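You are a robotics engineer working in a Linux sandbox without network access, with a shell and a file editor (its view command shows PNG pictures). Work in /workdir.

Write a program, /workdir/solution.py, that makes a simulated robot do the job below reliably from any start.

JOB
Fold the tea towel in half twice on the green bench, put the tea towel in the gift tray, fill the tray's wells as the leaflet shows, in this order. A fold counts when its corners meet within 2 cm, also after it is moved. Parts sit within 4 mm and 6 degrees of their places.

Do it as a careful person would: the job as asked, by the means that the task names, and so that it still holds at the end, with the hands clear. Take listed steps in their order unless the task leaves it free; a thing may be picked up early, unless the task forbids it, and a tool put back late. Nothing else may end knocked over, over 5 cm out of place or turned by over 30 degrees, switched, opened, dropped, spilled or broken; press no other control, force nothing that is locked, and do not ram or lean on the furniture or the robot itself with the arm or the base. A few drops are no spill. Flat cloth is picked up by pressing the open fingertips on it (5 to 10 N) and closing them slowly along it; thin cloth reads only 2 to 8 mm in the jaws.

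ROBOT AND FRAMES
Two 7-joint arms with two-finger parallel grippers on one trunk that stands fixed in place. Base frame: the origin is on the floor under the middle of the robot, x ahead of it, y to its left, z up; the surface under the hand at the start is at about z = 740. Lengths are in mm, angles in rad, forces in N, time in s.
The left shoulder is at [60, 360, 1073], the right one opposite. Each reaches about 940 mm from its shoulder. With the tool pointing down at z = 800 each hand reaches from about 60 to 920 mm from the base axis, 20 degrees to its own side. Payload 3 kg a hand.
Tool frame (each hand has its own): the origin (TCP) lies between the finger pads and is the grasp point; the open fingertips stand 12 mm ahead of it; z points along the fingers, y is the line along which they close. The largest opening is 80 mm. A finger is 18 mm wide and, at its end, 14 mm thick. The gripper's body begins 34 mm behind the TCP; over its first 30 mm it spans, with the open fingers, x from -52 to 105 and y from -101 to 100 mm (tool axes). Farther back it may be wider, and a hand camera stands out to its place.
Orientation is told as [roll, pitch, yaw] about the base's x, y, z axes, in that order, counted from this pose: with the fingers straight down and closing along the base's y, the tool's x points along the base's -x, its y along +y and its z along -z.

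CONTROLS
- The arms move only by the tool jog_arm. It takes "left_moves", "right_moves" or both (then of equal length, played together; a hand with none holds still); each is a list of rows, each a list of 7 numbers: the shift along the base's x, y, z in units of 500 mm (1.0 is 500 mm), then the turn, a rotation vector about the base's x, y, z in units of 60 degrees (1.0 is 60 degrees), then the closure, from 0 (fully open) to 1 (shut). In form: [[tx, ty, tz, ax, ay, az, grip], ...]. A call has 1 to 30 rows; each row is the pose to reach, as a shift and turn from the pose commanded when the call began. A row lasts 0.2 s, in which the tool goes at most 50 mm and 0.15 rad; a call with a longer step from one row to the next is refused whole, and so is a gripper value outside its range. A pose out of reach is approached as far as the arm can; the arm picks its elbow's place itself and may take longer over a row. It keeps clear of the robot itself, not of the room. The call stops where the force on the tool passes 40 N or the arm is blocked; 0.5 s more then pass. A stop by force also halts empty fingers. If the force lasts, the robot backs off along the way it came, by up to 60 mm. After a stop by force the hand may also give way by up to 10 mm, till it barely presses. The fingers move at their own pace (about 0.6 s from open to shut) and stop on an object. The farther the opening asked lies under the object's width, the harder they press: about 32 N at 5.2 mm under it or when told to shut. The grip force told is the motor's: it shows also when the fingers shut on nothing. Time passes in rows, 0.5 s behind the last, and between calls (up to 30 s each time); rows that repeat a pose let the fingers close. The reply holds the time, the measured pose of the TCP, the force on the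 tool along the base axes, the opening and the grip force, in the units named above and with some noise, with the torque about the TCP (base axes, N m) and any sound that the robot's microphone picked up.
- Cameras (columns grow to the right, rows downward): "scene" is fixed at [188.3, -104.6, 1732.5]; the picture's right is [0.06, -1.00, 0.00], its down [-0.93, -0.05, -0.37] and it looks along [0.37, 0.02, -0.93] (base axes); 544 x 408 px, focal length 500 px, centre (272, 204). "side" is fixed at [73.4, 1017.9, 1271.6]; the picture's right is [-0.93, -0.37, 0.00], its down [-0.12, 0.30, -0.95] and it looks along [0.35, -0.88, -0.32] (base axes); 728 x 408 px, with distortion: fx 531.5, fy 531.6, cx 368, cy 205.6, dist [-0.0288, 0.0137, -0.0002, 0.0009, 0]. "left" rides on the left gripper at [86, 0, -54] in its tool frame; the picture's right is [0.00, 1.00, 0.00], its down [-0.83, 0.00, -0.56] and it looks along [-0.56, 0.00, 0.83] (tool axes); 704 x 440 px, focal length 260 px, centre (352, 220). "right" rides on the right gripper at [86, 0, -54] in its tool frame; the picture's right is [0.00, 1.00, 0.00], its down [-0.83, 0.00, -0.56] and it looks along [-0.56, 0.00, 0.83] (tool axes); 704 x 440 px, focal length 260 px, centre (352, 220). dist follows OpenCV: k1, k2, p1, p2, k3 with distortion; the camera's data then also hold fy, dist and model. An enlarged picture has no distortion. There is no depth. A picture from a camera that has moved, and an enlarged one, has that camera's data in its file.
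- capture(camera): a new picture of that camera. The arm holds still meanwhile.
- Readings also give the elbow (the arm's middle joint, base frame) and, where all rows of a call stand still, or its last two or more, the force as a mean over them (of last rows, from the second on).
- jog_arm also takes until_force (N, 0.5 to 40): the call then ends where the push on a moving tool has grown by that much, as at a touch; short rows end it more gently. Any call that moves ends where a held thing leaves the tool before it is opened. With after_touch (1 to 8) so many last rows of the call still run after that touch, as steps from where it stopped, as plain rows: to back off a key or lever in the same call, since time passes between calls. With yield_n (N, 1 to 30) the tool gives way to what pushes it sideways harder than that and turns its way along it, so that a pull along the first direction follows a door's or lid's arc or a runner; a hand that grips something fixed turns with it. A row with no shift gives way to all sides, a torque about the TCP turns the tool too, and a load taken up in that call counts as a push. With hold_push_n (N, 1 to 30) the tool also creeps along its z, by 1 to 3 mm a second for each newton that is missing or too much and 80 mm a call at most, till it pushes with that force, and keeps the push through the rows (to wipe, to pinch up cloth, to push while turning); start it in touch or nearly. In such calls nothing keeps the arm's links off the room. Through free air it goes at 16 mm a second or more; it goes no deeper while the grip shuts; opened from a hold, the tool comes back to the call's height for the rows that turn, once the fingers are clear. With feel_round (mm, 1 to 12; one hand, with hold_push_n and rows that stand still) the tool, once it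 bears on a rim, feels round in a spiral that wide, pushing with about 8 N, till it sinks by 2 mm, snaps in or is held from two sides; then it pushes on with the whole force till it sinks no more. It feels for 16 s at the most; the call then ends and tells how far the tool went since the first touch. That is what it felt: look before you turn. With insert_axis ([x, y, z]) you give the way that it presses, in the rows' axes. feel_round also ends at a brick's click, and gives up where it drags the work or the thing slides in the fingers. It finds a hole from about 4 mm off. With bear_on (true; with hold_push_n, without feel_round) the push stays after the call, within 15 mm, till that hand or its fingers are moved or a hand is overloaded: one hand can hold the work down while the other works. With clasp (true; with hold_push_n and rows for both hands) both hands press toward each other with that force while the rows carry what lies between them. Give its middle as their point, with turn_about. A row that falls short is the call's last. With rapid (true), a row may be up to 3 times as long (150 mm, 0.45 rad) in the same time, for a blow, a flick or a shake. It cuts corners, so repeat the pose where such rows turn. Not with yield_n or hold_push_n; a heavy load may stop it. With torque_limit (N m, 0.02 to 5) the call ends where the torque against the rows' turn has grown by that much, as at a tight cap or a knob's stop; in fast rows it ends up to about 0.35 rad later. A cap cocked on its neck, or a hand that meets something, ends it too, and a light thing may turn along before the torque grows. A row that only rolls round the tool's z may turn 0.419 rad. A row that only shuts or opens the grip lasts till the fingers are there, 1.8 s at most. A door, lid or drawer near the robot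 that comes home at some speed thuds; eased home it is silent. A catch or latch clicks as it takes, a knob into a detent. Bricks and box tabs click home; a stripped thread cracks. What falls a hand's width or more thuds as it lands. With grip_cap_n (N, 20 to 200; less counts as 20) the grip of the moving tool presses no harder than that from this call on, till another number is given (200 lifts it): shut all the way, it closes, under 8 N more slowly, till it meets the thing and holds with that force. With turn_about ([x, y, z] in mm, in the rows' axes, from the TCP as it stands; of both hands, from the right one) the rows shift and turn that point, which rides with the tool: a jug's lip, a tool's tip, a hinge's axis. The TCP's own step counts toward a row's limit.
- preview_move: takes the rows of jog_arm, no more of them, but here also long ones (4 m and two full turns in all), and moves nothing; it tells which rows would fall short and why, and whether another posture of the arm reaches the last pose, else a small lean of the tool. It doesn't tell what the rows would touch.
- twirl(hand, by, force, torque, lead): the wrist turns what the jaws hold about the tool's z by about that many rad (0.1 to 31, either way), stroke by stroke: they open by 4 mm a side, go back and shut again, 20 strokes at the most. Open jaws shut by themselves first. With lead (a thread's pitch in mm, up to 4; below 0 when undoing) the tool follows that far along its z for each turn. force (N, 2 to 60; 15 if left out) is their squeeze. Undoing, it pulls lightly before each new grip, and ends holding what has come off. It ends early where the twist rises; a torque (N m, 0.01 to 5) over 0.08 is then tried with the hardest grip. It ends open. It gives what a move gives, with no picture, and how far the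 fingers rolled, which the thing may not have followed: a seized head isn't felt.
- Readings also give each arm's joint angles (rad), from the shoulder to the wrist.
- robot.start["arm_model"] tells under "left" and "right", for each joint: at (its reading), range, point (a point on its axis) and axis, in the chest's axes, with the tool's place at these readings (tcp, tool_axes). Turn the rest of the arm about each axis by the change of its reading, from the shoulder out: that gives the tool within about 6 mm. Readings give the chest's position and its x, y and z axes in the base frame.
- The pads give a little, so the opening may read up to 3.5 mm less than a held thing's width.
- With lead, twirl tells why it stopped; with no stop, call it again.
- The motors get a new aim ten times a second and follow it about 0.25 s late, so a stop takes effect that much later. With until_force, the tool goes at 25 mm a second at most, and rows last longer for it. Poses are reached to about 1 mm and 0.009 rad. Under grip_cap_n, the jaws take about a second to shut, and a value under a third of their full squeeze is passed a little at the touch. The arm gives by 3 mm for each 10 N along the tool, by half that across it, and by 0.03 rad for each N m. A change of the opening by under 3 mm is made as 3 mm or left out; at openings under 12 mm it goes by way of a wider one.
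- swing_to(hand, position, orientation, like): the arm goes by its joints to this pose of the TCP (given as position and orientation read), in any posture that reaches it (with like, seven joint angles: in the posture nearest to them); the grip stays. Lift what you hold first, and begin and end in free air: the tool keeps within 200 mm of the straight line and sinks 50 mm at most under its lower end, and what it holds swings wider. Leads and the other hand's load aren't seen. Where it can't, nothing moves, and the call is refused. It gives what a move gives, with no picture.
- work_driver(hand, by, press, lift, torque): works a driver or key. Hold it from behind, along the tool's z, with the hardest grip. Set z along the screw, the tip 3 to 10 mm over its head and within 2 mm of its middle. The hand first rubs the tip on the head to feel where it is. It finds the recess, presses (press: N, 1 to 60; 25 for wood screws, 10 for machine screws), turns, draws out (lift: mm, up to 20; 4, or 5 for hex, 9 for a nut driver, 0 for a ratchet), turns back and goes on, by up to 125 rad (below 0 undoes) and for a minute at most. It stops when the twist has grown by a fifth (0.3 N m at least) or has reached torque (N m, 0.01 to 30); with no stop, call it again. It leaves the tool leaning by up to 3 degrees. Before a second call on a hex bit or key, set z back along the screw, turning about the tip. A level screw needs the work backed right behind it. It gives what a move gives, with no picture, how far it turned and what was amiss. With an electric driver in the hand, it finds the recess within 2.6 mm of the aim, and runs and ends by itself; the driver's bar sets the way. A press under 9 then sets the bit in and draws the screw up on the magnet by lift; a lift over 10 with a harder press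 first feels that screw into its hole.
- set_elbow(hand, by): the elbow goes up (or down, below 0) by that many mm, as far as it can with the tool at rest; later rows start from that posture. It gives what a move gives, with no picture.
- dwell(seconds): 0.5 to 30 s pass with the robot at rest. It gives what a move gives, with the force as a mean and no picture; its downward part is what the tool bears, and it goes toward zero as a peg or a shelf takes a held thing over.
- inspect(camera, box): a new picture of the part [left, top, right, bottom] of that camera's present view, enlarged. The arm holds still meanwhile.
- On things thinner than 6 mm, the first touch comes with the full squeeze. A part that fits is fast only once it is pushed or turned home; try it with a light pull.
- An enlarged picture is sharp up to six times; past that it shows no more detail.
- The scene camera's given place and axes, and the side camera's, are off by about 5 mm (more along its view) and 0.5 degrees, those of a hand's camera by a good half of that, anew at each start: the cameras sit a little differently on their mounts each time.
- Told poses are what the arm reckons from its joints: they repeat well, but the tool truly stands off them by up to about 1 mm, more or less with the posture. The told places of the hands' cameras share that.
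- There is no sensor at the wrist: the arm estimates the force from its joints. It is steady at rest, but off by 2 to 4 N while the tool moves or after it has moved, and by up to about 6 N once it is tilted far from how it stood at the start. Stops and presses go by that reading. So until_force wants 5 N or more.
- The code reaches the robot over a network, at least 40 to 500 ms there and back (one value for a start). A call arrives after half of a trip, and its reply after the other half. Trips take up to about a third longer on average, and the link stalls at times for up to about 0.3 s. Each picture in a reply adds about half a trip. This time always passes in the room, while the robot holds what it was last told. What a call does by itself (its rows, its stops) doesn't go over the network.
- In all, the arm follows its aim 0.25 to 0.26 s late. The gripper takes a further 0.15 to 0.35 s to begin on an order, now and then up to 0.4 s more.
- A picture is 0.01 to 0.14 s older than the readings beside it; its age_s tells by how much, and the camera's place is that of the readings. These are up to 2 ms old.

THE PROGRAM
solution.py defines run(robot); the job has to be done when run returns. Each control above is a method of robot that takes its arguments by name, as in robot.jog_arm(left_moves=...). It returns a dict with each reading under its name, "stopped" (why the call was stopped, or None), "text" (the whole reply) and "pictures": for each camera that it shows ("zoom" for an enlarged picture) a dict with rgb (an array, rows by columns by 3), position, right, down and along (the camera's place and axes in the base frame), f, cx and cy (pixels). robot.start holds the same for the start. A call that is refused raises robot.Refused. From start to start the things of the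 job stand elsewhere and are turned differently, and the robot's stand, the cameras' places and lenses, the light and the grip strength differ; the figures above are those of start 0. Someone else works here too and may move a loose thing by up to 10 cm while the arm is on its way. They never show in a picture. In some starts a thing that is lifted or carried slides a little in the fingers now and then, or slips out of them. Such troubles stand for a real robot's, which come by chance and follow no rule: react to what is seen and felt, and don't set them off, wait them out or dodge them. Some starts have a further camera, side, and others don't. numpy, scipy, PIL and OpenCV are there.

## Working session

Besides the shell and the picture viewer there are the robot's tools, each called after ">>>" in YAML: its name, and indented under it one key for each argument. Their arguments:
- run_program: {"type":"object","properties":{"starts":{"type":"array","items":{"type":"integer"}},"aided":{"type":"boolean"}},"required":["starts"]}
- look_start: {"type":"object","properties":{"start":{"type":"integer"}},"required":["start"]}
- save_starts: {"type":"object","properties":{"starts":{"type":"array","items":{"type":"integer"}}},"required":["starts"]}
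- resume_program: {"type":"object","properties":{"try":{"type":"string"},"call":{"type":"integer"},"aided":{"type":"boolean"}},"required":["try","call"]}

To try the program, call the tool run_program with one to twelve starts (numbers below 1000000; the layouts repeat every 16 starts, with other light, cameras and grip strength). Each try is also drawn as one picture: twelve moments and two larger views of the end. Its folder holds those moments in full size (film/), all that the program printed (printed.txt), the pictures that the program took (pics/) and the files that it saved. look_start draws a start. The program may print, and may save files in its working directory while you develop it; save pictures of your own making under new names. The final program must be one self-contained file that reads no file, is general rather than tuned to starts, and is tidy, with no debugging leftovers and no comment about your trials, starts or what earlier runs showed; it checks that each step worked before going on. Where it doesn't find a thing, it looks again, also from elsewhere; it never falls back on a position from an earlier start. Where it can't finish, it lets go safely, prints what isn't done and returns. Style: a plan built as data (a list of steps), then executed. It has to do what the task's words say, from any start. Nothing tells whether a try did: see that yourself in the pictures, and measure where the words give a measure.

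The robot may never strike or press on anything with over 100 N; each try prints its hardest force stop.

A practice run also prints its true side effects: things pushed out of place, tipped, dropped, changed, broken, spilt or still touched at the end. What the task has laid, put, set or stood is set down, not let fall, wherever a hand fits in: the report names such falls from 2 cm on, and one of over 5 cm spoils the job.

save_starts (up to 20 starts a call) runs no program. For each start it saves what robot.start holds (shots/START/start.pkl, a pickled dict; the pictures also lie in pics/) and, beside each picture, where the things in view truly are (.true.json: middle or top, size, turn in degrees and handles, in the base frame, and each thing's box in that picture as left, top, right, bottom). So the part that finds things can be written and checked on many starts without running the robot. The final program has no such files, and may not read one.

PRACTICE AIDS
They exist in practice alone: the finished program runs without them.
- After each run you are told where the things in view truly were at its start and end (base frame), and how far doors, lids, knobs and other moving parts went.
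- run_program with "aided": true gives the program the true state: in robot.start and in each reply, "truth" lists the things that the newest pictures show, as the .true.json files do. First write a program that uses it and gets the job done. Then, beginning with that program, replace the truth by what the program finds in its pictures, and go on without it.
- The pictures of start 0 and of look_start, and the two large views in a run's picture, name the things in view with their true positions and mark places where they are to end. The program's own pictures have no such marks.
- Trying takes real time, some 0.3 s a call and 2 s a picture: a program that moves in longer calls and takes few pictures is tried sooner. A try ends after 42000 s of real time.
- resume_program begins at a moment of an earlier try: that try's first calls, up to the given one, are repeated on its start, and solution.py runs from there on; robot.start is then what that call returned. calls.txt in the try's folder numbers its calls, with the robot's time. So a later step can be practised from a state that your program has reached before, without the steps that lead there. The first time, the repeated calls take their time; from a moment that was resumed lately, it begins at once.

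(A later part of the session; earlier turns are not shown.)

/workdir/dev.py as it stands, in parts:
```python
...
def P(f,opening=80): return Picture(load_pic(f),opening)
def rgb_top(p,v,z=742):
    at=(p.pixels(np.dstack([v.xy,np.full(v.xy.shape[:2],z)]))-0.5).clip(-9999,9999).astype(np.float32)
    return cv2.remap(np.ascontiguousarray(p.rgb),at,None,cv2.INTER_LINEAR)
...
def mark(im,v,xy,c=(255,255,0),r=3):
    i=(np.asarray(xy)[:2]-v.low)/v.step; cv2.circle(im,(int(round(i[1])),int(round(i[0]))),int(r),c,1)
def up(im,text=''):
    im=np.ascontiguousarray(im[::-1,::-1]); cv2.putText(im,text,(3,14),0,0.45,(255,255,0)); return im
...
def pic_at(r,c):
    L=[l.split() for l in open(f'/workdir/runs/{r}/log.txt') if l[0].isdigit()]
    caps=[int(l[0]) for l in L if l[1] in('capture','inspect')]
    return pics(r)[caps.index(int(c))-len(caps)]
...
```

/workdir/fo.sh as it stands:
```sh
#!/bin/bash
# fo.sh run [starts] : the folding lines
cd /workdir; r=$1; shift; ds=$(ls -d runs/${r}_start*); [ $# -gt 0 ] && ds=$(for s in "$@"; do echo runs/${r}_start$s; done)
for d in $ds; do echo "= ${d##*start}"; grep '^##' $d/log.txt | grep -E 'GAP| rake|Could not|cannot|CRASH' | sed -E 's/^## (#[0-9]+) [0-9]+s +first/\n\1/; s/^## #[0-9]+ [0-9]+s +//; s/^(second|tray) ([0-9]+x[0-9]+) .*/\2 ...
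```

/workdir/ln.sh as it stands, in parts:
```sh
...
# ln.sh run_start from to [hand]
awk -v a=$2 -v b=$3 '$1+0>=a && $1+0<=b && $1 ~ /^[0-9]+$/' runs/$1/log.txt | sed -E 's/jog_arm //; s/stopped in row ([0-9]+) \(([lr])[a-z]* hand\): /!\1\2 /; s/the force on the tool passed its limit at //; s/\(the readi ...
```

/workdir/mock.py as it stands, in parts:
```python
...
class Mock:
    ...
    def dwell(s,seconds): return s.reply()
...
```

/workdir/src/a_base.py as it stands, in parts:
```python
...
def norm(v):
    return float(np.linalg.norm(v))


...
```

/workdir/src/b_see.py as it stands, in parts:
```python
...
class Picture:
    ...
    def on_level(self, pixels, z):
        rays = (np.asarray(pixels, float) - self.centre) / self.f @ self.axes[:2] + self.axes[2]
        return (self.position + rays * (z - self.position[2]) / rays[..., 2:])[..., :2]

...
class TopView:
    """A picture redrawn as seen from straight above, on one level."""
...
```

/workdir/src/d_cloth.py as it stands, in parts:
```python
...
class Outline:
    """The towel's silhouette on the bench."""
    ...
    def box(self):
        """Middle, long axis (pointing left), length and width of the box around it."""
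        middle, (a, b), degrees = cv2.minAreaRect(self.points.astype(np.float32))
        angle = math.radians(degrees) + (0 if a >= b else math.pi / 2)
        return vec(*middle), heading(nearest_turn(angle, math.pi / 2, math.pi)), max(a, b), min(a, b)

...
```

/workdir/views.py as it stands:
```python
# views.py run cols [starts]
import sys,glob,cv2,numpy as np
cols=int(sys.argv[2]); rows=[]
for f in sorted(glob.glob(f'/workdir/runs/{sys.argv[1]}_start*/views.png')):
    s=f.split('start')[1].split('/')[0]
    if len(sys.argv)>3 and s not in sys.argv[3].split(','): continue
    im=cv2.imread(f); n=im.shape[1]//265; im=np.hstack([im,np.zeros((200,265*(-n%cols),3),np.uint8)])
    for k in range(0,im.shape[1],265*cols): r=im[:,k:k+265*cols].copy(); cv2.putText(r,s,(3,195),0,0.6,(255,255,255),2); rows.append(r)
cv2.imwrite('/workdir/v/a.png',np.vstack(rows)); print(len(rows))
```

```bash
cd /workdir && python rk.py 159; python ly.py 159; ./fo.sh 159; cat rk.py ly.py
```

```text
101 504 -18,-7,4 -19,-13,7 | z16 F9 w2.9 | up -2,-25,13 -13,-1,47
102 258 -18,-14,1 -17,-12,3 | z16 F15 w7.0 | up -14,-2,20 -16,-2,27
102 449 -19,-14,3 -17,-8,4 | z16 F7 w5.5 | up -9,0,17 -14,-1,22
103 284 -16,-14,1 -19,-5,5 | z16 F12 w2.7 | up -1,-33,13 4,0,37
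104 269 -19,-8,1 -19,-15,6 | z16 F12 w3.0 | up -15,-29,1 -10,0,37
104 455 -18,-11,1 -17,-13,6 | z16 F12 w2.6 | up -9,0,22 -11,-1,23
105 361 -19,-15,4 -19,-13,7 | z16 F13 w9.0 | up -2,-4,15 -9,-2,45
106 435 -19,-7,1 -18,-10,2 | z16 F16 w2.4 | up -16,0,23 -12,0,23
107 271 -17,-9,1 -18,-13,2 | z16 F13 w3.6 | up -2,-20,12 -13,1,29
107 539 -17,-14,1 -15,-10,10 | z16 F14 w6.4 | up -11,-1,16 -3,-2,38
108 314 -18,-11,4 -17,-15,6 | z16 F8 w2.5 | up 9,-27,12 -12,0,18
108 472 -18,-11,2 -17,-14,5 | z16 F12 w2.5 | up 6,-28,12 -12,0,20
109 241 -20,-13,1 -20,-13,3 | z15 F21 w6.5 | up -16,0,20 -18,-1,27
109 406 -18,-13,1 -19,-8,3 | z16 F13 w3.7 | up -16,0,21 -7,0,39
110 286 -21,-7,1 -19,-11,3 | z16 F14 w6.9 | up -4,-25,12 -10,0,46
110 469 -20,-13,7 -18,-8,13 | z16 F13 w4.0 | up -14,0,18 -10,-1,49
111 329 -18,-14,4 -16,-10,14 | z16 F12 w10.9 | up -9,-6,14 -10,-2,46
114 247 -20,-10,1 -19,-17,6 | z17 F12 w2.5 | up 4,-26,11 -18,0,19
114 407 -18,-16,3 -17,-13,10 | z16 F11 w8.8 | up -15,-3,18 -15,-3,25
102 266 edge-TCP0 -12,-14 | rel TCP1: bottom was 26,29 moved 6,-3 5,-2 | tops open -3,-6 pin 34,28 end 42,36 x -17,-18 -18,-21,-20,-15
102 457 edge-TCP0 -8,-14 | rel TCP1: bottom was 29,30 moved 5,-5 5,-7 | tops open -1,2 pin 20,22 end 31,30 x -17,-19 -19,-17,-17,-10
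104 463 edge-TCP0 -13,-11 | rel TCP1: bottom was 31,29 moved 2,-6 3,2 | tops open -4,-19 pin 40,-16 end 48,-21 x -17,-18 -21,-22,-13,5
106 443 edge-TCP0 -10,-7 | rel TCP1: bottom was 32,29 moved 1,-4 -3,-9 | tops open 1,-11 pin 33,-11 end 36,-15 x -18,-19 -32,-30,-13,-14
107 547 edge-TCP0 -10,-14 | rel TCP1: bottom was 25,28 moved 5,-5 5,-6 | tops open 20,-2 pin 40,29 end 40,34 x -15,-17 -17,-16,-15,-11
109 249 edge-TCP0 -13,-13 | rel TCP1: bottom was 33,31 moved 6,-3 2,-6 | tops open -4,-6 pin 31,25 end 33,26 x -20,-20 -23,-22,-27,-23
109 414 edge-TCP0 -8,-13 | rel TCP1: bottom was 27,27 moved 4,0 0,-3 | tops open 17,7 pin 32,23 end 29,24 x -19,-18 -22,-20,-22,-23
110 477 edge-TCP0 -8,-13 | rel TCP1: bottom was 27,31 moved 6,0 2,-2 | tops open 20,0 pin 41,29 end 39,35 x -18,-20 -21,-22,-15,-17
114 415 edge-TCP0 -13,-16 | rel TCP1: bottom was 27,28 moved 2,-2 0,3 | tops open 14,6 pin 29,22 end 38,34 x -17,-18 -20,-19,-20,-16
= 101
! the hand met something at the copper cup. 
#497 334x229 G9 10 [-1,-8,3] [3,-8,6] rake [2.9,2.2] >laid y-8,2,-201 x3,10,136 z5,11,12,13 G1 >fold y-7,6,-184 x3,10,156 z4,9,7,13 G9 235x217 !size 
= 102
#251 331x231 G3 5 [2,2,2] [-3,3,3] rake [3.0,5.9] >laid y2,11,5 x-3,0,6 z1,3,19,19 G21 >fold y2,18,12 x-3,-2,3 z1,3,11,12 G21 242x174 >plough 5.5 7.4 y2,17,11 x-3,1,3 z1,3,12,13 G20 >tray y1,19,19 x-4,3,6 z5,7,13,16 G23 239x173 ! again. 
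#442 330x229 G3 6 [2,6,1] [2,1,2] rake [3.3,5.2] >laid y1,-3,-1 x3,7,14 z1,2,25,22 G25 >fold y2,9,8 x2,2,9 z1,2,18,14 G19 241x173 >plough 4.8 7.8 y1,4,3 x2,1,6 z1,2,17,13 G17 >tray y5,12,13 x2,4,7 z5,6,16,16 G18 234x176 
= 103
#277 333x235 G6 9 [-3,8,3] [0,6,2] rake [2.0,2.0] >laid y7,11,-207 x-1,10,138 z1,3,4,12 G7 >fold y7,11,-209 x0,8,135 z1,4,4,12 G8 236x222 !size 
= 104
#262 333x231 G6 8 [0,-6,2] [0,-6,5] rake [2.4,2.6] >laid y-7,-9,-212 x-1,5,123 z1,4,5,1 G6 >fold y-6,-3,-210 x-1,1,136 z1,3,3,1 G4 235x223 !size 
#448 333x232 G5 5 [0,-2,5] [-1,-2,5] rake [3.2,2.6] >laid y-1,16,-56 x0,10,24 z1,6,10,30 G76 >fold y-2,15,-54 x-1,8,26 z1,5,8,27 G74 242x176 >plough 8.4 4.6 y-2,10,-61 x-1,13,27 z1,5,10,27 G74 >tray y0,21,4 x1,25,29 z5,12,14,16 G34 247x177 
= 105
#354 328x229 G4 8 [0,2,3] [0,0,8] rake [2.6,8.4] >laid y0,6,-204 x0,6,150 z1,6,11,1 G5 >fold y1,5,-195 x-1,3,166 z1,7,7,1 G6 236x220 !size 
= 106
#429 334x232 G3 5 [1,-3,1] [2,-3,3] rake [2.4,2.4] >laid y-4,5,-39 x2,21,17 z1,4,17,7 G45 >fold y-3,13,-38 x2,19,18 z1,4,11,8 G51 237x180 >plough 7.2 3.4 y-4,11,-38 x2,19,19 z1,4,11,8 G49 >tray y-6,12,-37 x0,18,19 z5,10,16,15 G49 247x183 
= 107
#264 334x231 G4 13 [-1,-4,1] [1,-6,12] rake [2.5,2.0] >laid y-5,6,-193 x1,19,152 z1,13,12,13 G1 >fold y-6,8,-189 x1,19,154 z1,10,9,13 G1 237x223 !size 
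#533 333x229 G4 10 [2,4,9] [0,4,2] rake [5.0,5.9] >laid y1,19,8 x0,7,10 z1,3,3,21 G24 >fold y1,21,15 x1,2,6 z1,2,1,15 G21 241x176 >plough 4.5 13.2 y1,18,13 x1,1,5 z1,2,1,16 G20 >tray y1,20,18 x-3,-1,0 z5,7,5,18 G22 238x177 
= 108
! the tea tin is not between the fingers. 
#308 331x231 G4 4 [0,-4,2] [1,-3,2] rake [2.5,2.3] >laid y-3,-6,-199 x1,12,134 z1,3,20,12 G4 >fold y-3,3,-203 x0,11,131 z1,3,11,12 G4 241x218 !size 
#465 333x232 G4 5 [1,-3,3] [3,-4,2] rake [2.2,2.5] >laid y-3,-13,-208 x2,9,142 z1,3,27,12 G4 >fold y-4,2,-209 x1,6,145 z2,3,13,12 G4 239x227 !size 
= 109
! the tea tin is not between the fingers. 
#234 328x232 G2 6 [0,0,2] [1,-2,6] rake [2.5,6.5] >laid y-2,1,-5 x1,-3,1 z1,4,18,18 G18 >fold y-2,6,-1 x1,-4,0 z1,3,7,9 G10 242x170 >plough 6.5 6.7 y-2,5,-1 x1,-3,-1 z1,4,7,8 G9 >tray y0,5,2 x-1,-2,-3 z5,7,11,13 G9 241x171 ! again. 
#399 332x230 G5 6 [-1,5,2] [2,1,6] rake [2.8,3.6] >laid y1,4,-5 x2,1,-1 z3,8,10,19 G17 >fold y2,5,0 x2,0,-1 z1,4,6,10 G9 239x171 >plough 7.3 7.4 y2,3,-4 x1,0,-4 z2,4,7,10 G10 >tray y1,-1,1 x-2,-2,-4 z7,9,10,13 G7 233x169 
= 110
#280 331x232 G5 5 [2,-4,2] [2,-4,2] rake [2.0,2.0] >laid y-4,0,-212 x2,8,124 z1,3,10,12 G5 >fold y-5,1,-215 x2,8,126 z1,3,8,12 G6 234x226 !size 
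#463 333x231 G7 10 [2,5,5] [2,4,9] rake [2.0,3.6] >laid y2,13,1 x3,12,10 z1,8,2,23 G24 >fold y3,14,10 x-1,6,4 z1,3,1,15 G18 238x168 >plough 4.6 3.6 y2,8,1 x-1,8,8 z1,5,4,13 G14 >tray y2,10,8 x-1,13,14 z5,11,7,16 G20 245x172 
= 111
#322 332x231 G4 11 [2,4,10] [3,-3,1] rake [3.9,10.9] >laid y-3,14,-187 x2,4,95 z1,3,3,1 G4 >fold y-2,15,-148 x1,8,127 z1,3,1,3 G3 247x189 >plough 6.2 7.0 y-1,13,-101 x1,7,66 z1,3,2,60 G14 >tray y-2,9,9 x-1,7,5 z5,7,6,15 G15 240x168 
= 114
#241 333x231 G9 11 [1,-7,5] [0,-7,8] rake [2.8,2.5] >laid y-7,-9,-192 x0,2,151 z1,10,21,11 G1 >fold y-7,-1,-172 x0,1,171 z1,8,10,11 G6 235x216 !size 
#401 330x231 G2 9 [1,3,8] [2,1,1] rake [2.9,8.8] >laid y-2,3,-2 x1,4,7 z5,6,19,19 G16 >fold y-1,8,4 x1,0,4 z4,5,8,11 G10 236x170 ! the fold does not come between the fingers. 
import glob,re,numpy as np,sys
for f in sorted(glob.glob(f'runs/{sys.argv[1]}_start*/log.txt')):
    L=open(f).read().split('\n'); cor=None; o=None
    for i,l in enumerate(L):
        if l.startswith('      ['): 
            cor=np.array([m.split() for m in re.findall(r'\[([^\]]*)\]',l)],float)
        nxt=L[i+1] if i+1<len(L) else ''
        if nxt.startswith('      ['): cor=np.array([m.split() for m in re.findall(r'\[([^\]]*)\]',nxt)],float)
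        m=re.search(r'\| r \[([^\]]*)\] F\[([^\]]*)\] w([\d.]+)',l)
        if not m: continue
        p=np.array(m[1].split(),float)
        if 'take_side>come_down>follow' in l:
            k=np.argsort(cor[:,1])[:2]; k=k[np.argsort(cor[k,2])]; o=[]; g=lambda:' '.join(','.join(f'{x:.0f}' for x in (cor[j]-(p[0],p[1],740))) for j in k); o.append(g())
        elif o is not None and 'rake' in l:
            if 'touch_down' in l: continue
            o.append((f"z{p[2]-740:.0f} F{m[2].split()[2]} w{m[3]}"+('!' if 'stopped' in l else '')) if 'press' in l else 'up '+g())
        elif o is not None and 'fold_again' in l: print(f.split('/')[1][-3:],l.split()[0],' | '.join(o)); o=None
import glob,re,numpy as np,sys
for f in sorted(glob.glob(f'runs/{sys.argv[1]}_start*/log.txt')):
    L=open(f).read().split('\n'); cor=None; o=None
    for i,l in enumerate(L[:-1]):
        if L[i+1].startswith('      ['): cor=np.array([m.split() for m in re.findall(r'\[([^\]]*)\]',L[i+1])],float)
        m=re.search(r'\| r \[([^\]]*)\] F\[([^\]]*)\] w([\d.]+)',l)
        if not m: continue
        p=np.array(m[1].split(),float); F=lambda v:','.join(f'{x:.0f}' for x in v)
        if 'take_side>come_down>follow' in l:
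            k=np.argsort(cor[:,1]); order=sorted(k[2:],key=lambda j:cor[j,2])+sorted(k[:2],key=lambda j:-cor[j,2]); c0=cor[order]; p0=p; o=1
        elif o and 'fold_again>set_jaws' in l: p1=p; c1=cor[order]
        elif o and 'stroke_down>follow' in l: c2=cor[order]
        elif o and 'stroke_down>rise' in l:
            c=cor[order]; o=None
            if c[3,1]-c[0,1]>-100: print(f.split('/')[1][-3:],l.split()[0],'edge-TCP0',F(c0[2:,1]-p0[1]),'| rel TCP1: bottom was',F(c0[:2,1]-p1[1]),'moved',F(c1[0,:2]-c0[0,:2]),F(c[0,:2]-c0[0,:2]),'| tops open',F(c1[2:,1]-p1[1]),'pin',F(c2[2:,1]-p1[1]),'end',F(c[2:,1]-p1[1]),'x',F(c0[2:,0]-p0[0]),F(c[:,0]-p1[0]))
```

```bash
cd /workdir && cat > solution.py <<'E'
import time
def run(robot):
    t=time.time(); robot.dwell(seconds=5); print(round(t)%10000, round(time.time())%10000)
E
nproc
```

```text
2
```

>>> resume_program:
  try: "159_start104"
  call: 1
  aided: true

```text
start 104: the program ran to its end; ended at 9 s after 1 calls; force stops 0; side effects: none; picture: runs/160_start104/film.png
truly, at the start (base frame, mm): tea towel middle [589.0, 253.0, 759.0], its own corners [[551.0, 177.0, 741.0], [627.0, 156.0, 741.0], [574.0, 331.0, 741.0], [508.0, 360.0, 741.0]], 26% lying open; green bench top [745.0, 0.0, 740.0], turned 90.0 degrees; gift tray top [550.0, -243.0, 744.0], turned 90.0 degrees; copper cup middle [661.0, -60.0, 770.0], turned 137.0 degrees; copper cup middle [758.0, -225.0, 770.0], turned -139.0 degrees; tea tin middle [805.0, -10.0, 775.0], turned 116.0 degrees; pocket flask middle [778.0, -418.0, 820.0], turned 134.0 degrees; gift tray middle [550.0, -280.0, 757.0], turned -90.0 degrees
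truly, at the end (base frame, mm): tea towel middle [589.0, 253.0, 759.0], its own corners [[551.0, 177.0, 741.0], [627.0, 156.0, 741.0], [574.0, 331.0, 741.0], [508.0, 360.0, 741.0]], 26% lying open; green bench top [745.0, 0.0, 740.0], turned 90.0 degrees; gift tray top [550.0, -243.0, 744.0], turned 90.0 degrees; copper cup middle [661.0, -60.0, 770.0], turned 137.0 degrees; copper cup middle [758.0, -225.0, 770.0], turned -139.0 degrees; tea tin middle [805.0, -10.0, 775.0], turned 116.0 degrees; pocket flask middle [778.0, -418.0, 820.0], turned 134.0 degrees
9790 9793
```

>>> resume_program:
  try: "159_start109"
  call: 1
  aided: true

```text
start 109: the program ran to its end; ended at 9 s after 1 calls; force stops 0; side effects: none; picture: runs/161_start109/film.png
truly, at the start (base frame, mm): tea towel middle [535.0, 164.0, 758.0], its own corners [[487.0, 84.0, 741.0], [578.0, 65.0, 742.0], [505.0, 246.0, 741.0], [397.0, 157.0, 743.0]], 27% lying open; green bench top [695.0, -50.0, 740.0], turned 90.0 degrees; gift tray top [500.0, -293.0, 744.0], turned 90.0 degrees; copper cup middle [558.0, -52.0, 770.0], turned 6.0 degrees; copper cup middle [664.0, -107.0, 770.0], turned -70.0 degrees; tea tin middle [742.0, -363.0, 775.0], turned -110.0 degrees; pocket flask middle [721.0, -209.0, 820.0], turned -83.0 degrees; gift tray middle [500.0, -330.0, 757.0], turned -90.0 degrees
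truly, at the end (base frame, mm): tea towel middle [535.0, 164.0, 758.0], its own corners [[487.0, 84.0, 741.0], [578.0, 65.0, 742.0], [505.0, 246.0, 741.0], [397.0, 157.0, 743.0]], 27% lying open; green bench top [695.0, -50.0, 740.0], turned 90.0 degrees; gift tray top [500.0, -293.0, 744.0], turned 90.0 degrees; copper cup middle [558.0, -52.0, 770.0], turned 6.0 degrees; copper cup middle [664.0, -107.0, 770.0], turned -70.0 degrees; tea tin middle [742.0, -363.0, 775.0], turned -110.0 degrees; pocket flask middle [721.0, -209.0, 820.0], turned -83.0 degrees
9814 9817
```

```bash
cd /workdir && grep -h -E '^## .*(second|tray) [0-9]' runs/159_start*/log.txt | grep -v GAPS | cut -c1-130; ls runs/159_start109/pics | grep zoom; ls runs/159_start102/pics | grep zoom;  ls runs/159_start110/pics | grep zoom; ls runs/159_start107/pics | grep zoom
```

```text
## #521 1475s second 236x216 a29 k2.6 N442 F210 R86 L308 z[8,3,12,6] 
## #271 633s second 242x174 w172,171 l227,235 GAP 21 [[0,-8,1],[-2,-6,3],[-2,10,11],[4,4,12]] 
## #306 714s tray 239x173 w157,163 l229,229 GAP 23 [[-1,-10,5],[-5,-9,7],[2,9,13],[5,9,16]] [-4. -7.]
## #313 729s tray 247x198 a30 k2.4 N446 F447 R301 L299 z[4,6,12,15] 
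## #462 1111s second 241x173 w169,167 l228,237 GAP 19 [[-3,-5,1],[-1,-3,2],[6,3,14],[-1,4,18]] 
## #497 1191s tray 234x176 w169,160 l229,227 GAP 18 [[-3,-8,5],[-1,-2,6],[1,4,16],[4,6,16]] [ -1. -10.]
## #301 723s second 239x220 a30 k2.7 N443 F196 R71 L311 z[0,3,11,3] 
## #286 717s second 235x216 a29 k2.4 N444 F203 R74 L317 z[2,0,0,2] 
## #468 1195s second 242x176 w175,168 l225,237 GAP 74 [[-8,10,1],[-9,8,5],[0,25,8],[18,-44,27]] 
## #509 1290s tray 247x177 w176,175 l237,233 GAP 34 [[-14,-6,5],[-13,-6,12],[11,15,14],[15,-2,16]] [-3.  1.]
## #378 976s second 241x217 a29 k2.8 N449 F192 R64 L314 z[0,6,0,6] 
## #449 1055s second 237x180 w179,163 l235,234 GAP 51 [[-10,7,1],[-8,4,4],[8,-31,8],[9,20,11]] 
## #490 1146s tray 247x183 w180,167 l246,223 GAP 49 [[-9,8,5],[-9,2,10],[10,-29,15],[9,20,16]] [ 2. -2.]
## #288 672s second 240x221 a30 k2.4 N444 F211 R81 L299 z[9,0,12,8] 
## #552 1321s second 241x176 w175,172 l226,236 GAP 21 [[0,12,1],[-2,-9,1],[-1,-8,2],[4,6,15]] 
## #592 1406s tray 238x177 w168,175 l231,229 GAP 22 [[0,10,5],[1,-10,5],[-2,-9,7],[1,8,18]] [-11.  -8.]
## #332 792s second 246x216 a31 k2.7 N447 F212 R81 L309 z[2,0,11,10] 
## #490 1223s second 242x225 a32 k2.8 N446 F197 R69 L314 z[2,1,11,12] 
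## #254 605s second 242x170 w168,167 l228,238 GAP 10 [[1,-1,1],[2,-3,3],[-3,5,7],[1,-2,9]] 
## #289 683s tray 241x171 w158,164 l234,238 GAP 9 [[2,-2,5],[0,-2,7],[0,3,11],[-2,0,13]] [ -6. -16.]
## #297 705s tray 251x187 a29 k2.7 N447 F449 R317 L315 z[12,10,6,4] 
## #419 1040s second 239x171 w167,167 l228,235 GAP 9 [[0,-2,1],[2,0,4],[0,3,6],[-1,-2,10]] 
## #454 1122s tray 233x169 w161,162 l230,224 GAP 7 [[2,0,7],[0,1,9],[0,-1,10],[-2,1,13]] [ -1. -14.]
## #303 698s second 240x222 a30 k2.2 N445 F204 R76 L312 z[2,0,11,7] 
## #482 1126s second 238x168 w166,163 l228,234 GAP 18 [[-2,-7,1],[4,7,1],[-3,-4,3],[2,3,15]] 
## #523 1215s tray 245x172 w168,169 l239,228 GAP 20 [[-6,-5,5],[6,5,7],[-8,-3,11],[8,3,16]] [-3. -6.]
## #384 862s tray 240x168 w164,157 l234,226 GAP 15 [[-3,-4,5],[4,5,6],[-4,-6,7],[2,5,15]] [  3. -10.]
## #264 703s second 235x212 a29 k2.6 N443 F209 R82 L319 z[7,0,10,9] 
## #420 1133s second 236x170 w166,168 l227,232 GAP 10 [[-1,-3,4],[0,-4,5],[-1,5,8],[3,1,11]] 
## #482 1277s second 246x165 a22 k2.8 N448 F444 R314 L310 z[4,3,9,7] 
298_zoom.json
298_zoom.png
316_zoom.json
316_zoom.png
336_zoom.json
336_zoom.png
473_zoom.json
473_zoom.png
490_zoom.json
490_zoom.png
510_zoom.json
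510_zoom.png
316_zoom.json
316_zoom.png
333_zoom.json
333_zoom.png
353_zoom.json
353_zoom.png
518_zoom.json
518_zoom.png
534_zoom.json
534_zoom.png
554_zoom.json
554_zoom.png
346_zoom.json
346_zoom.png
538_zoom.json
538_zoom.png
553_zoom.json
553_zoom.png
561_zoom.json
561_zoom.png
580_zoom.json
580_zoom.png
330_zoom.json
330_zoom.png
611_zoom.json
611_zoom.png
626_zoom.json
626_zoom.png
634_zoom.json
634_zoom.png
652_zoom.json
652_zoom.png
```

```bash
cd /workdir && python - <<'E'
import cv2,numpy as np
L=[('109',298,'10'),('109',336,'t9'),('102',316,'21'),('102',353,'t23'),('102',518,'19'),('102',554,'t18'),('110',538,'18'),('110',580,'t20'),('107',611,'21')]
ims=[]
for s,n,t in L:
    im=cv2.resize(cv2.imread(f'runs/159_start{s}/pics/{n}_zoom.png'),(480,300)); cv2.putText(im,s+' '+t,(5,20),0,0.7,(0,255,255),2); ims.append(im)
cv2.imwrite('v/a.png',np.vstack([np.hstack(ims[i:i+3]) for i in (0,3,6)]))
E
```

```text
(no output)
```

View /workdir/v/a.png

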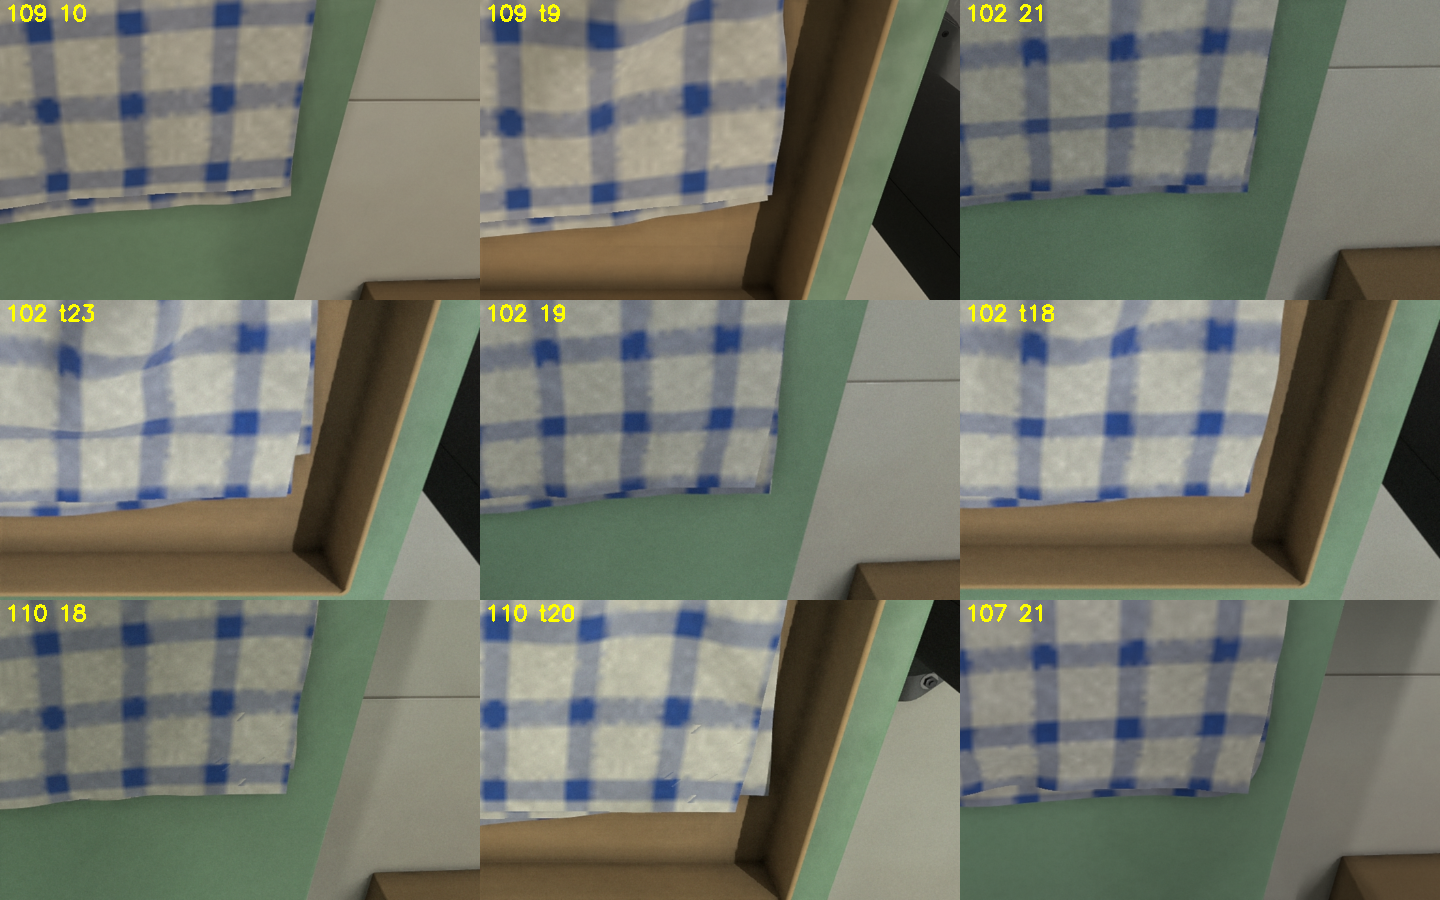

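```bash
cd /workdir && cat dev.py; sed -n 1,141p src/b_see.py; grep -n -E 'capture.*packet' runs/159_start{104,106,109,111,114}/log.txt | cut -c1-90 | head -60
```

```text
import glob,re,os,sys,json
from common import load_pic, sheet, truth
import numpy as np, cv2
for f in sorted(glob.glob('/workdir/src/[a-y]_*.py')): exec(compile(open(f).read(),f,'exec'))
def pics(run,name=''):
    return [f for f in sorted(glob.glob(f'/workdir/runs/{run}/pics/*.png')) if name in os.path.basename(f)]
def P(f,opening=80): return Picture(load_pic(f),opening)
def rgb_top(p,v,z=742):
    at=(p.pixels(np.dstack([v.xy,np.full(v.xy.shape[:2],z)]))-0.5).clip(-9999,9999).astype(np.float32)
    return cv2.remap(np.ascontiguousarray(p.rgb),at,None,cv2.INTER_LINEAR)
def outline(im,m,c=(255,0,0)):
    im=np.ascontiguousarray(im); cs,_=cv2.findContours(m.astype(np.uint8),cv2.RETR_LIST,cv2.CHAIN_APPROX_NONE); cv2.drawContours(im,cs,-1,c,1); return im
def mark(im,v,xy,c=(255,255,0),r=3):
    i=(np.asarray(xy)[:2]-v.low)/v.step; cv2.circle(im,(int(round(i[1])),int(round(i[0]))),int(r),c,1)
def up(im,text=''):
    im=np.ascontiguousarray(im[::-1,::-1]); cv2.putText(im,text,(3,14),0,0.45,(255,255,0)); return im
def tr(s,name): return [t for t in truth(s%16) if t['name']==name]
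def pic_at(r,c):
    L=[l.split() for l in open(f'/workdir/runs/{r}/log.txt') if l[0].isdigit()]
    caps=[int(l[0]) for l in L if l[1] in('capture','inspect')]
    return pics(r)[caps.index(int(c))-len(caps)]
def bench_of(r):
    t=tr(int(r.split('start')[1]),'green bench')[0]['top']; return t[0]-365,t[1]
def dpics(s,run='028'):
    return [f for f in sorted(glob.glob(f'/workdir/data/{run}_start{s}/pics/*.png')) if not os.path.basename(f).startswith('000')]
DS=[1,2,3,5,7,8,10,11,12,14]


# ---------------------------------------------------------------- pictures

class Picture:
    """A hand camera's picture, with colours measured against the bench's green."""

    def __init__(self, data, opening=80.0, cast=None, mount=np.zeros(6)):
        self.told = np.array([data[key] for key in ('position', 'right', 'down', 'along')], float)
        self.remount(mount)
        self.f, self.centre = float(data['f']), vec(data['cx'], data['cy'])
        self.rgb = np.asarray(data['rgb'])[..., :3]
        red, green, blue = np.log(cv2.GaussianBlur(self.rgb.astype(np.float32), (0, 0), 0.7) + 5).T
        self.colours = np.stack([(red + green + blue) / 3, green - (red + blue) / 2, blue - red]).T.copy()
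        bench = (np.abs(self.colours[..., 1] - 0.21) < 0.08) & (np.abs(self.colours[..., 2] + 0.05) < 0.25)
        if cast is None or bench.mean() > 0.15:
            cast = np.median(self.colours[bench], axis=0) - vec(0, 0.21, 0) if bench.any() else vec(4.6, 0, 0)
        self.cast = cast
        self.colours -= cast.astype(np.float32)
        rows, columns = np.indices(self.rgb.shape[:2])
        side, low = np.abs(columns - self.centre[0]) / self.f, (rows - self.centre[1]) / self.f
        fingers = (low > 0.27) & (side > opening / 200 - 0.04) & (side < opening / 200 + 0.8 * low)
        self.clear = (~fingers & (low < 0.78)).astype(np.float32)

    def remount(self, mount):
        """Corrects the camera's told place by a shift and a turn in its own axes."""
        self.position = self.told[0] + mount[:3] @ self.told[1:]
        self.axes = Rotation.from_rotvec(mount[3:]).as_matrix() @ self.told[1:]

    def pixels(self, points):
        seen = (np.asarray(points, float) - self.position) @ self.axes.T
        return self.centre + self.f * seen[..., :2] / np.maximum(seen[..., 2:], 1e-3)

    def on_level(self, pixels, z):
        rays = (np.asarray(pixels, float) - self.centre) / self.f @ self.axes[:2] + self.axes[2]
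        return (self.position + rays * (z - self.position[2]) / rays[..., 2:])[..., :2]

    def sample(self, xy, z):
        """Lightness, greenness, blueness and visibility at a 2-d array of places."""
        points = np.concatenate([xy, np.broadcast_to(z, xy.shape[:-1])[..., None]], axis=-1)
        at = np.clip(self.pixels(points) - 0.5, -9999, 9999).astype(np.float32)
        colours = cv2.remap(self.colours, at, None, cv2.INTER_LINEAR)
        return (*colours.transpose(2, 0, 1), cv2.remap(self.clear, at, None, cv2.INTER_LINEAR) > 0.99)


class TopView:
    """A picture redrawn as seen from straight above, on one level."""

    def __init__(self, picture, low, high, z=BENCH + 2, step=2.0):
        self.low, self.step = np.asarray(low, float), step
        self.xy = np.stack(np.meshgrid(np.arange(low[0], high[0], step),
                                       np.arange(low[1], high[1], step), indexing='ij'), axis=-1)
        self.light, self.green, self.blue, self.seen = picture.sample(self.xy, z)

    def disc(self, radius):
        size = 2 * max(1, round(radius / self.step)) + 1
        return cv2.getStructuringElement(cv2.MORPH_ELLIPSE, (size, size))

    def grow(self, mask, by):
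        change = cv2.dilate if by > 0 else cv2.erode
        return change(mask.astype(np.uint8), self.disc(abs(by))) > 0

    def at(self, layer, xy):
        index = np.round((np.asarray(xy) - self.low) / self.step).astype(int)
        index = np.clip(index, 0, np.array(layer.shape) - 1)
        return layer[index[..., 0], index[..., 1]]

    def highest(self, layer, radius):
        return cv2.dilate(layer, self.disc(radius))

    def easiest_track(self, toil, start, end):
        """The places along the way from start to end over which the least toil adds up."""
        index = np.arange(toil.size).reshape(toil.shape)
        places = self.xy.reshape(-1, 2)
        here = np.repeat(index[:-1, 1:-1].ravel(), 4)
        there = here + np.resize([1, toil.shape[1] - 1, toil.shape[1], toil.shape[1] + 1], len(here))
        costs = np.linalg.norm(places[here] - places[there], axis=1) * (toil.flat[here] + toil.flat[there])
        _, onwards = dijkstra(sparse.csr_matrix((costs, (here, there)), shape=(toil.size, toil.size)),
                              directed=False, indices=self.at(index, end), return_predecessors=True)
        track = [self.at(index, start)]
        while onwards[track[-1]] >= 0:
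            track.append(onwards[track[-1]])
        return np.array([start, *ndimage.gaussian_filter1d(places[track], 2, axis=0)[1:-1], end])

    def bench(self):
        return self.seen & (np.abs(self.green - 0.21) < 0.09) & (np.abs(self.blue) < 0.2)

    def circles(self, radius):
        """How much of a circle's edge shows around each place: 1 for all the way round."""
        edges = sum((ndimage.sobel(layer, 0) + 1j * ndimage.sobel(layer, 1)) ** 2
                    for layer in (self.light, 2 * self.green, self.blue)) / (8 * self.step) ** 2
        edges *= self.seen / (np.abs(edges) + 0.02 ** 2)
        steps = np.arange(-round(radius / self.step) - 3, round(radius / self.step) + 4) * self.step
        offsets = steps[:, None] + 1j * steps
        ring = np.exp(-((np.abs(offsets) - radius) / self.step) ** 2)
        return signal.fftconvolve(edges, ring / ring.sum() * np.exp(-2j * np.angle(offsets)), 'same').real

    def share(self, mask, radius):
        """The part of a disc around each place that the mask covers."""
        disc = self.disc(radius).astype(np.float32)
        return cv2.filter2D(mask.astype(np.float32), -1, disc / disc.sum())

    def towel(self):
        """The largest patch that is not green and is crossed by blue stripes."""
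        plain = self.seen & (self.green < 0.105) & (self.blue > -0.4)
        white = ndimage.minimum_filter(np.where(plain, self.blue, 9), round(30 / self.step))
        stripes = plain & (self.blue > 0.06) & (self.blue > white + 0.14) & (white < 0.08)
        stripes = self.grow(self.grow(stripes, -1), 1)
        woven = self.grow(self.grow(stripes, 32), -8)
        patches, count = ndimage.label(self.grow(self.grow(plain & woven, -2), 2))
        if not count:
            return patches > 0
        best = np.argmax(ndimage.sum(stripes, patches, range(1, count + 1))) + 1
        return ndimage.binary_fill_holes(self.grow(self.grow(patches == best, 4), -4))


def find_bench(pictures):
    """The x of the bench's near edge and the y of its left and right edges."""
    views = [TopView(p, (100, -1000), (1000, 1000), BENCH, 4.0) for p in pictures]
    patches, count = ndimage.label(views[0].grow(np.any([v.bench() for v in views], axis=0), -4))
    if not count:
        raise Trouble('the green bench is not in view')
    top = patches == np.argmax(np.bincount(patches.ravel())[1:]) + 1
    x, y = views[0].xy[:, 0, 0], views[0].xy[0, :, 1]
    near = np.median(x[top.argmax(axis=0)][top.any(axis=0)]) + 8
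    front = top[(x > near + 20) & (x < near + 250)]
    return near, np.median(y[::-1][front[:, ::-1].argmax(axis=1)]) - 4, np.median(y[front.argmax(axis=1)]) + 2


def find_mount(sightings, z):
    """The camera's correction that makes all sightings (picture, pixel) of each mark agree."""
    def misfit(mount):
        gaps = [mount / np.repeat([8.0, 0.015], 3)]
        for mark in sightings:
            for picture, _ in mark:
                picture.remount(mount)
            places = np.array([picture.on_level(pixel, z) for picture, pixel in mark])
            gaps.append((places - places.mean(axis=0)).ravel())
        return np.concatenate(gaps)

    return optimize.least_squares(misfit, np.zeros(6), x_scale=np.repeat([1, 0.002], 3), loss='soft_l1').x
runs/159_start104/log.txt:402:280 capture fold_again>packet>outline
runs/159_start104/log.txt:706:466 capture fold_again>packet>outline
runs/159_start104/log.txt:723:481 capture put_in_tray>packet>outline
runs/159_start104/log.txt:734:489 capture draw_near>packet>outline
runs/159_start104/log.txt:760:507 capture put_in_tray>packet>outline
runs/159_start106/log.txt:653:447 capture fold_again>packet>outline
runs/159_start106/log.txt:670:462 capture put_in_tray>packet>outline
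runs/159_start106/log.txt:680:470 capture draw_near>packet>outline
runs/159_start106/log.txt:708:488 capture put_in_tray>packet>outline
runs/159_start109/log.txt:320:252 capture fold_again>packet>outline
runs/159_start109/log.txt:339:269 capture put_in_tray>packet>outline
runs/159_start109/log.txt:365:287 capture put_in_tray>packet>outline
runs/159_start109/log.txt:574:417 capture fold_again>packet>outline
runs/159_start109/log.txt:592:433 capture put_in_tray>packet>outline
runs/159_start109/log.txt:619:452 capture put_in_tray>packet>outline
runs/159_start111/log.txt:482:341 capture fold_again>packet>outline
runs/159_start111/log.txt:499:356 capture put_in_tray>packet>outline
runs/159_start111/log.txt:511:364 capture draw_near>packet>outline
runs/159_start111/log.txt:537:382 capture put_in_tray>packet>outline
runs/159_start114/log.txt:365:258 capture fold_again>packet>outline
runs/159_start114/log.txt:630:418 capture fold_again>packet>outline
runs/159_start114/log.txt:647:433 capture put_in_tray>packet>outline
runs/159_start114/log.txt:656:441 capture draw_near>packet>outline
```

```bash
cd /workdir && cat > pk.py <<'E'
"""packets of some runs: (name, picture, floor, true corners)"""
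from dev import *
def packets(run):
    for d in sorted(glob.glob(f'/workdir/runs/{run}_start*')):
        r=d.split('/')[-1]; L=open(d+'/log.txt').read().split('\n'); cor=None; prev=''
        for i,l in enumerate(L[:-1]):
            if L[i+1].startswith('      ['): cor=np.array([m.split() for m in re.findall(r'\[([^\]]*)\]',L[i+1])],float)
            if 'packet>outline' in l:
                tray='put_in_tray>packet' in l and 'plough' in prev; prev=''
                if 'fold_again' in l or tray: yield f"{r.split('start')[1]}#{l.split()[0]}"+'t'*tray,P(pic_at(r,l.split()[0])),744 if tray else 740,cor
            if 'plough' in l and l[0].isdigit(): prev='plough'
def gap(c): return np.linalg.norm(c[:,None]-c[None],axis=-1).max()
def out(p,floor):
    m=p.on_level(p.centre+(0,45),floor); return Outline(TopView(p,m-230,m+230,floor+4,1.0))
if __name__=='__main__':
    ims=[]
    for n,p,fl,c in packets(sys.argv[1]):
        if gap(c)>100 or len(sys.argv)>2 and not re.search(sys.argv[2],n): continue
        o=out(p,fl); m=o.box()[0]; v=TopView(p,m-(135,100),m+(135.5,100.5),step=1.0); im=np.clip(rgb_top(p,v,fl+4)*1.25,0,255).astype(np.uint8)
        for q in c: mark(im,v,q,(255,0,0),2)
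        ims.append(up(im,f'{n} G{gap(c):.0f}')[:270,:200])
    ims+=[ims[0]*0]*(-len(ims)%7)
    cv2.imwrite('v/a.png',np.vstack([np.hstack(ims[i:i+7]) for i in range(0,len(ims),7)])[...,::-1])
E
python pk.py 159
```

```text
(no output)
```

View /workdir/v/a.png

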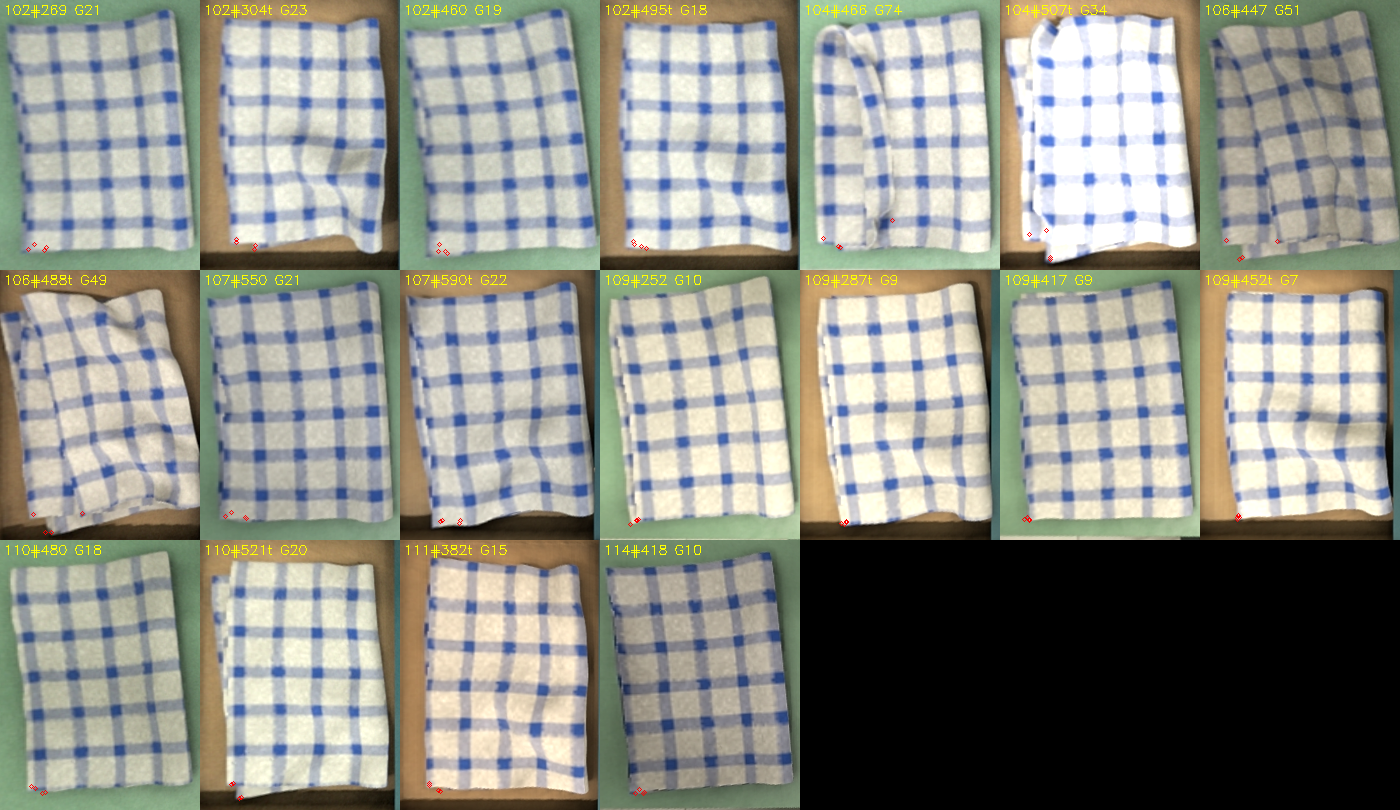

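```bash
cd /workdir && awk '/^441 /,/^480 /' runs/159_start114/log.txt | sed -E 's/ J[-0-9.,]*//g; s/jog_arm //; s/ open [0-9.]+//' | cut -c1-200; python views.py 159 4 114 >/dev/null; python - <<'E'
import cv2
im=cv2.imread('/workdir/runs/159_start114/views.png'); cv2.imwrite('/workdir/v/a.png',im[:,-265*5:])
E
```

```text
441 capture draw_near>packet>outline
442 capture put_in_tray>draw_near>zoomed
443 inspect put_in_tray>draw_near>zoomed
444 put_in_tray>come_down>travel t=1182  | l [497 100 952] F[0 -2 1] w59.7 | r [634 -76 952] F[-0 0 1] w59.9
445 put_in_tray>come_down>follow t=1185  | l [472 4 760] F[2 -0 2] w59.7 | r [658 19 759] F[2 1 0] w59.9
446 put_in_tray>put_in_tray t=1187  | l [473 4 822] F[-2 -0 0] w79.7 | r [658 20 760] F[0 1 -0] w59.8
447 pleat>press>touch_down t=1189  | l [472 4 822] F[-2 -0 -0] w79.7 | r [660 20 758] F[-1 -0 9] w59.8
448 take_hold>pleat>press t=1198  | l [472 4 822] F[-1 -1 0] w79.7 | r [660 21 758] F[2 2 9] w5.1
      [459 131 746] [458 140 749] [463 135 752] [458 132 744] top 764.0
449 put_in_tray>put_in_tray>take_hold t=1201  | l [473 4 822] F[-1 -1 0] w79.7 | r [658 20 836] F[0 1 -1] w2.9
      [476 117 746] [474 125 749] [479 121 751] [474 118 744] top 842.0
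450 put_in_tray>put_in_tray>take_hold t=1205  | l [473 4 822] F[-1 -1 0] w79.7 | r [658 20 760] F[1 2 3] w70.0
451 pleat>press>touch_down t=1208  | l [472 4 822] F[-1 -1 0] w79.7 | r [659 20 759] F[-3 -1 15] w70.1
452 take_hold>pleat>press t=1212  | l [472 4 822] F[-1 -1 0] w79.7 | r [659 20 760] F[-1 2 10] w5.7
      [485 110 747] [487 119 751] [492 113 753] [483 111 745] top 768.0
453 put_in_tray>put_in_tray>take_hold t=1215  | l [473 4 822] F[-1 -1 0] w79.7 | r [658 20 836] F[-0 2 -0] w4.9
      [509 103 745] [513 112 747] [517 107 750] [507 104 744] top 842.0
## #453 1215s  gath [70]
454 preview_move put_in_tray>plough>can_follow
455 put_in_tray>put_in_tray>plough t=1220  | l [483 32 767] F[-1 -1 0] w79.7 | r [658 20 836] F[-0 1 -1] w4.9
      [523 122 745] [530 130 748] [528 123 749] [521 123 744] top 842.0
456 put_in_tray>plough>clasp t=1224  | l [486 -4 760] F[-1 -0 1] w0.0 | r [658 20 836] F[-0 1 -1] w4.9
457 put_in_tray>plough>let_go t=1225  | l [486 -4 761] F[-1 -0 1] w0.0 | r [658 20 836] F[-0 1 -1] w4.9
458 plough>let_go>set_jaws t=1226  | l [486 -4 760] F[-0 -0 1] w79.6 | r [658 20 836] F[-0 1 -1] w4.9
459 plough>let_go>rise t=1228  | l [486 -4 810] F[-0 -1 -0] w79.6 | r [658 20 836] F[-0 0 -1] w4.9
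460 preview_move put_in_tray>plough>can_follow
461 put_in_tray>put_in_tray>plough t=1232  | l [482 39 767] F[-0 -0 2] w79.6 | r [658 20 836] F[-1 1 0] w4.9
462 put_in_tray>plough>clasp t=1236  | l [486 3 761] F[0 0 0] w1.8 | r [658 20 836] F[-1 1 -0] w4.9
463 put_in_tray>plough>let_go t=1237  | l [486 3 761] F[0 0 0] w1.8 | r [658 20 836] F[-1 1 -0] w4.9
464 plough>let_go>set_jaws t=1239  | l [486 3 761] F[0 0 0] w79.6 | r [658 20 836] F[-1 1 -0] w4.9
465 plough>let_go>rise t=1240  | l [486 4 810] F[-2 -2 -1] w79.6 | r [658 20 836] F[1 1 0] w4.9
466 preview_move put_in_tray>plough>can_follow
467 put_in_tray>put_in_tray>plough t=1245  | l [481 46 768] F[0 -0 0] w79.6 | r [658 20 836] F[-1 2 -0] w4.9
468 put_in_tray>plough>clasp t=1248  | l [485 10 761] F[-2 0 2] w0.0 | r [658 20 836] F[-1 2 0] w4.9
469 put_in_tray>plough>let_go t=1249  | l [485 10 761] F[-2 0 2] w0.0 | r [658 20 836] F[-1 2 0] w4.9
470 plough>let_go>set_jaws t=1251  | l [485 10 761] F[-2 0 2] w80.0 | r [658 20 836] F[-1 2 0] w4.9
      [518 111 745] [524 119 747] [524 113 749] [516 111 744] top 842.0
471 plough>let_go>rise t=1252  | l [485 11 811] F[-1 0 -0] w80.0 | r [658 20 836] F[-2 1 0] w4.9
## #471 1252s Could not put the towel in the tray: the fold does not come between the fingers.
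472 let_go>put_down t=1254  | l [485 10 811] F[-1 -1 0] w80.0 | r [658 20 791] F[-0 1 1] w4.9
473 let_go>put_down>let_go t=1255  | l [485 10 811] F[-1 -1 0] w80.0 | r [658 20 791] F[-1 1 1] w4.9
474 put_down>let_go>set_jaws t=1256  | l [485 10 811] F[-1 -1 0] w80.0 | r [658 20 791] F[1 1 1] w79.9
475 put_down>let_go>rise t=1258  | l [485 10 811] F[-1 -1 1] w80.0 | r [658 20 841] F[-0 1 0] w79.9
476 let_go>rest>travel t=1259  | l [485 10 857] F[0 -0 0] w80.0 | r [658 20 841] F[-1 1 0] w79.9 REACH left hand out of reach, approached as far as the arm can: row 2 (row 2: the arm would meet the ot
477 swing_to let_go>rest>swing t=1263  | l [380 660 1080] F[1 -2 0] w80.0 | r [658 20 841] F[-0 2 0] w79.9
478 let_go>rest>travel t=1268  | l [380 660 1080] F[-0 -0 1] w80.0 | r [469 -258 1061] F[1 2 -1] w79.9
479 let_go>rest>travel t=1271  | l [380 660 1080] F[-0 0 1] w80.0 | r [419 -330 1078] F[-0 2 1] w79.9
480 find>overview>travel t=1274  | l [380 659 1080] F[-0 -1 2] w80.0 | r [495 110 1104] F[-0 1 0] w79.9
```

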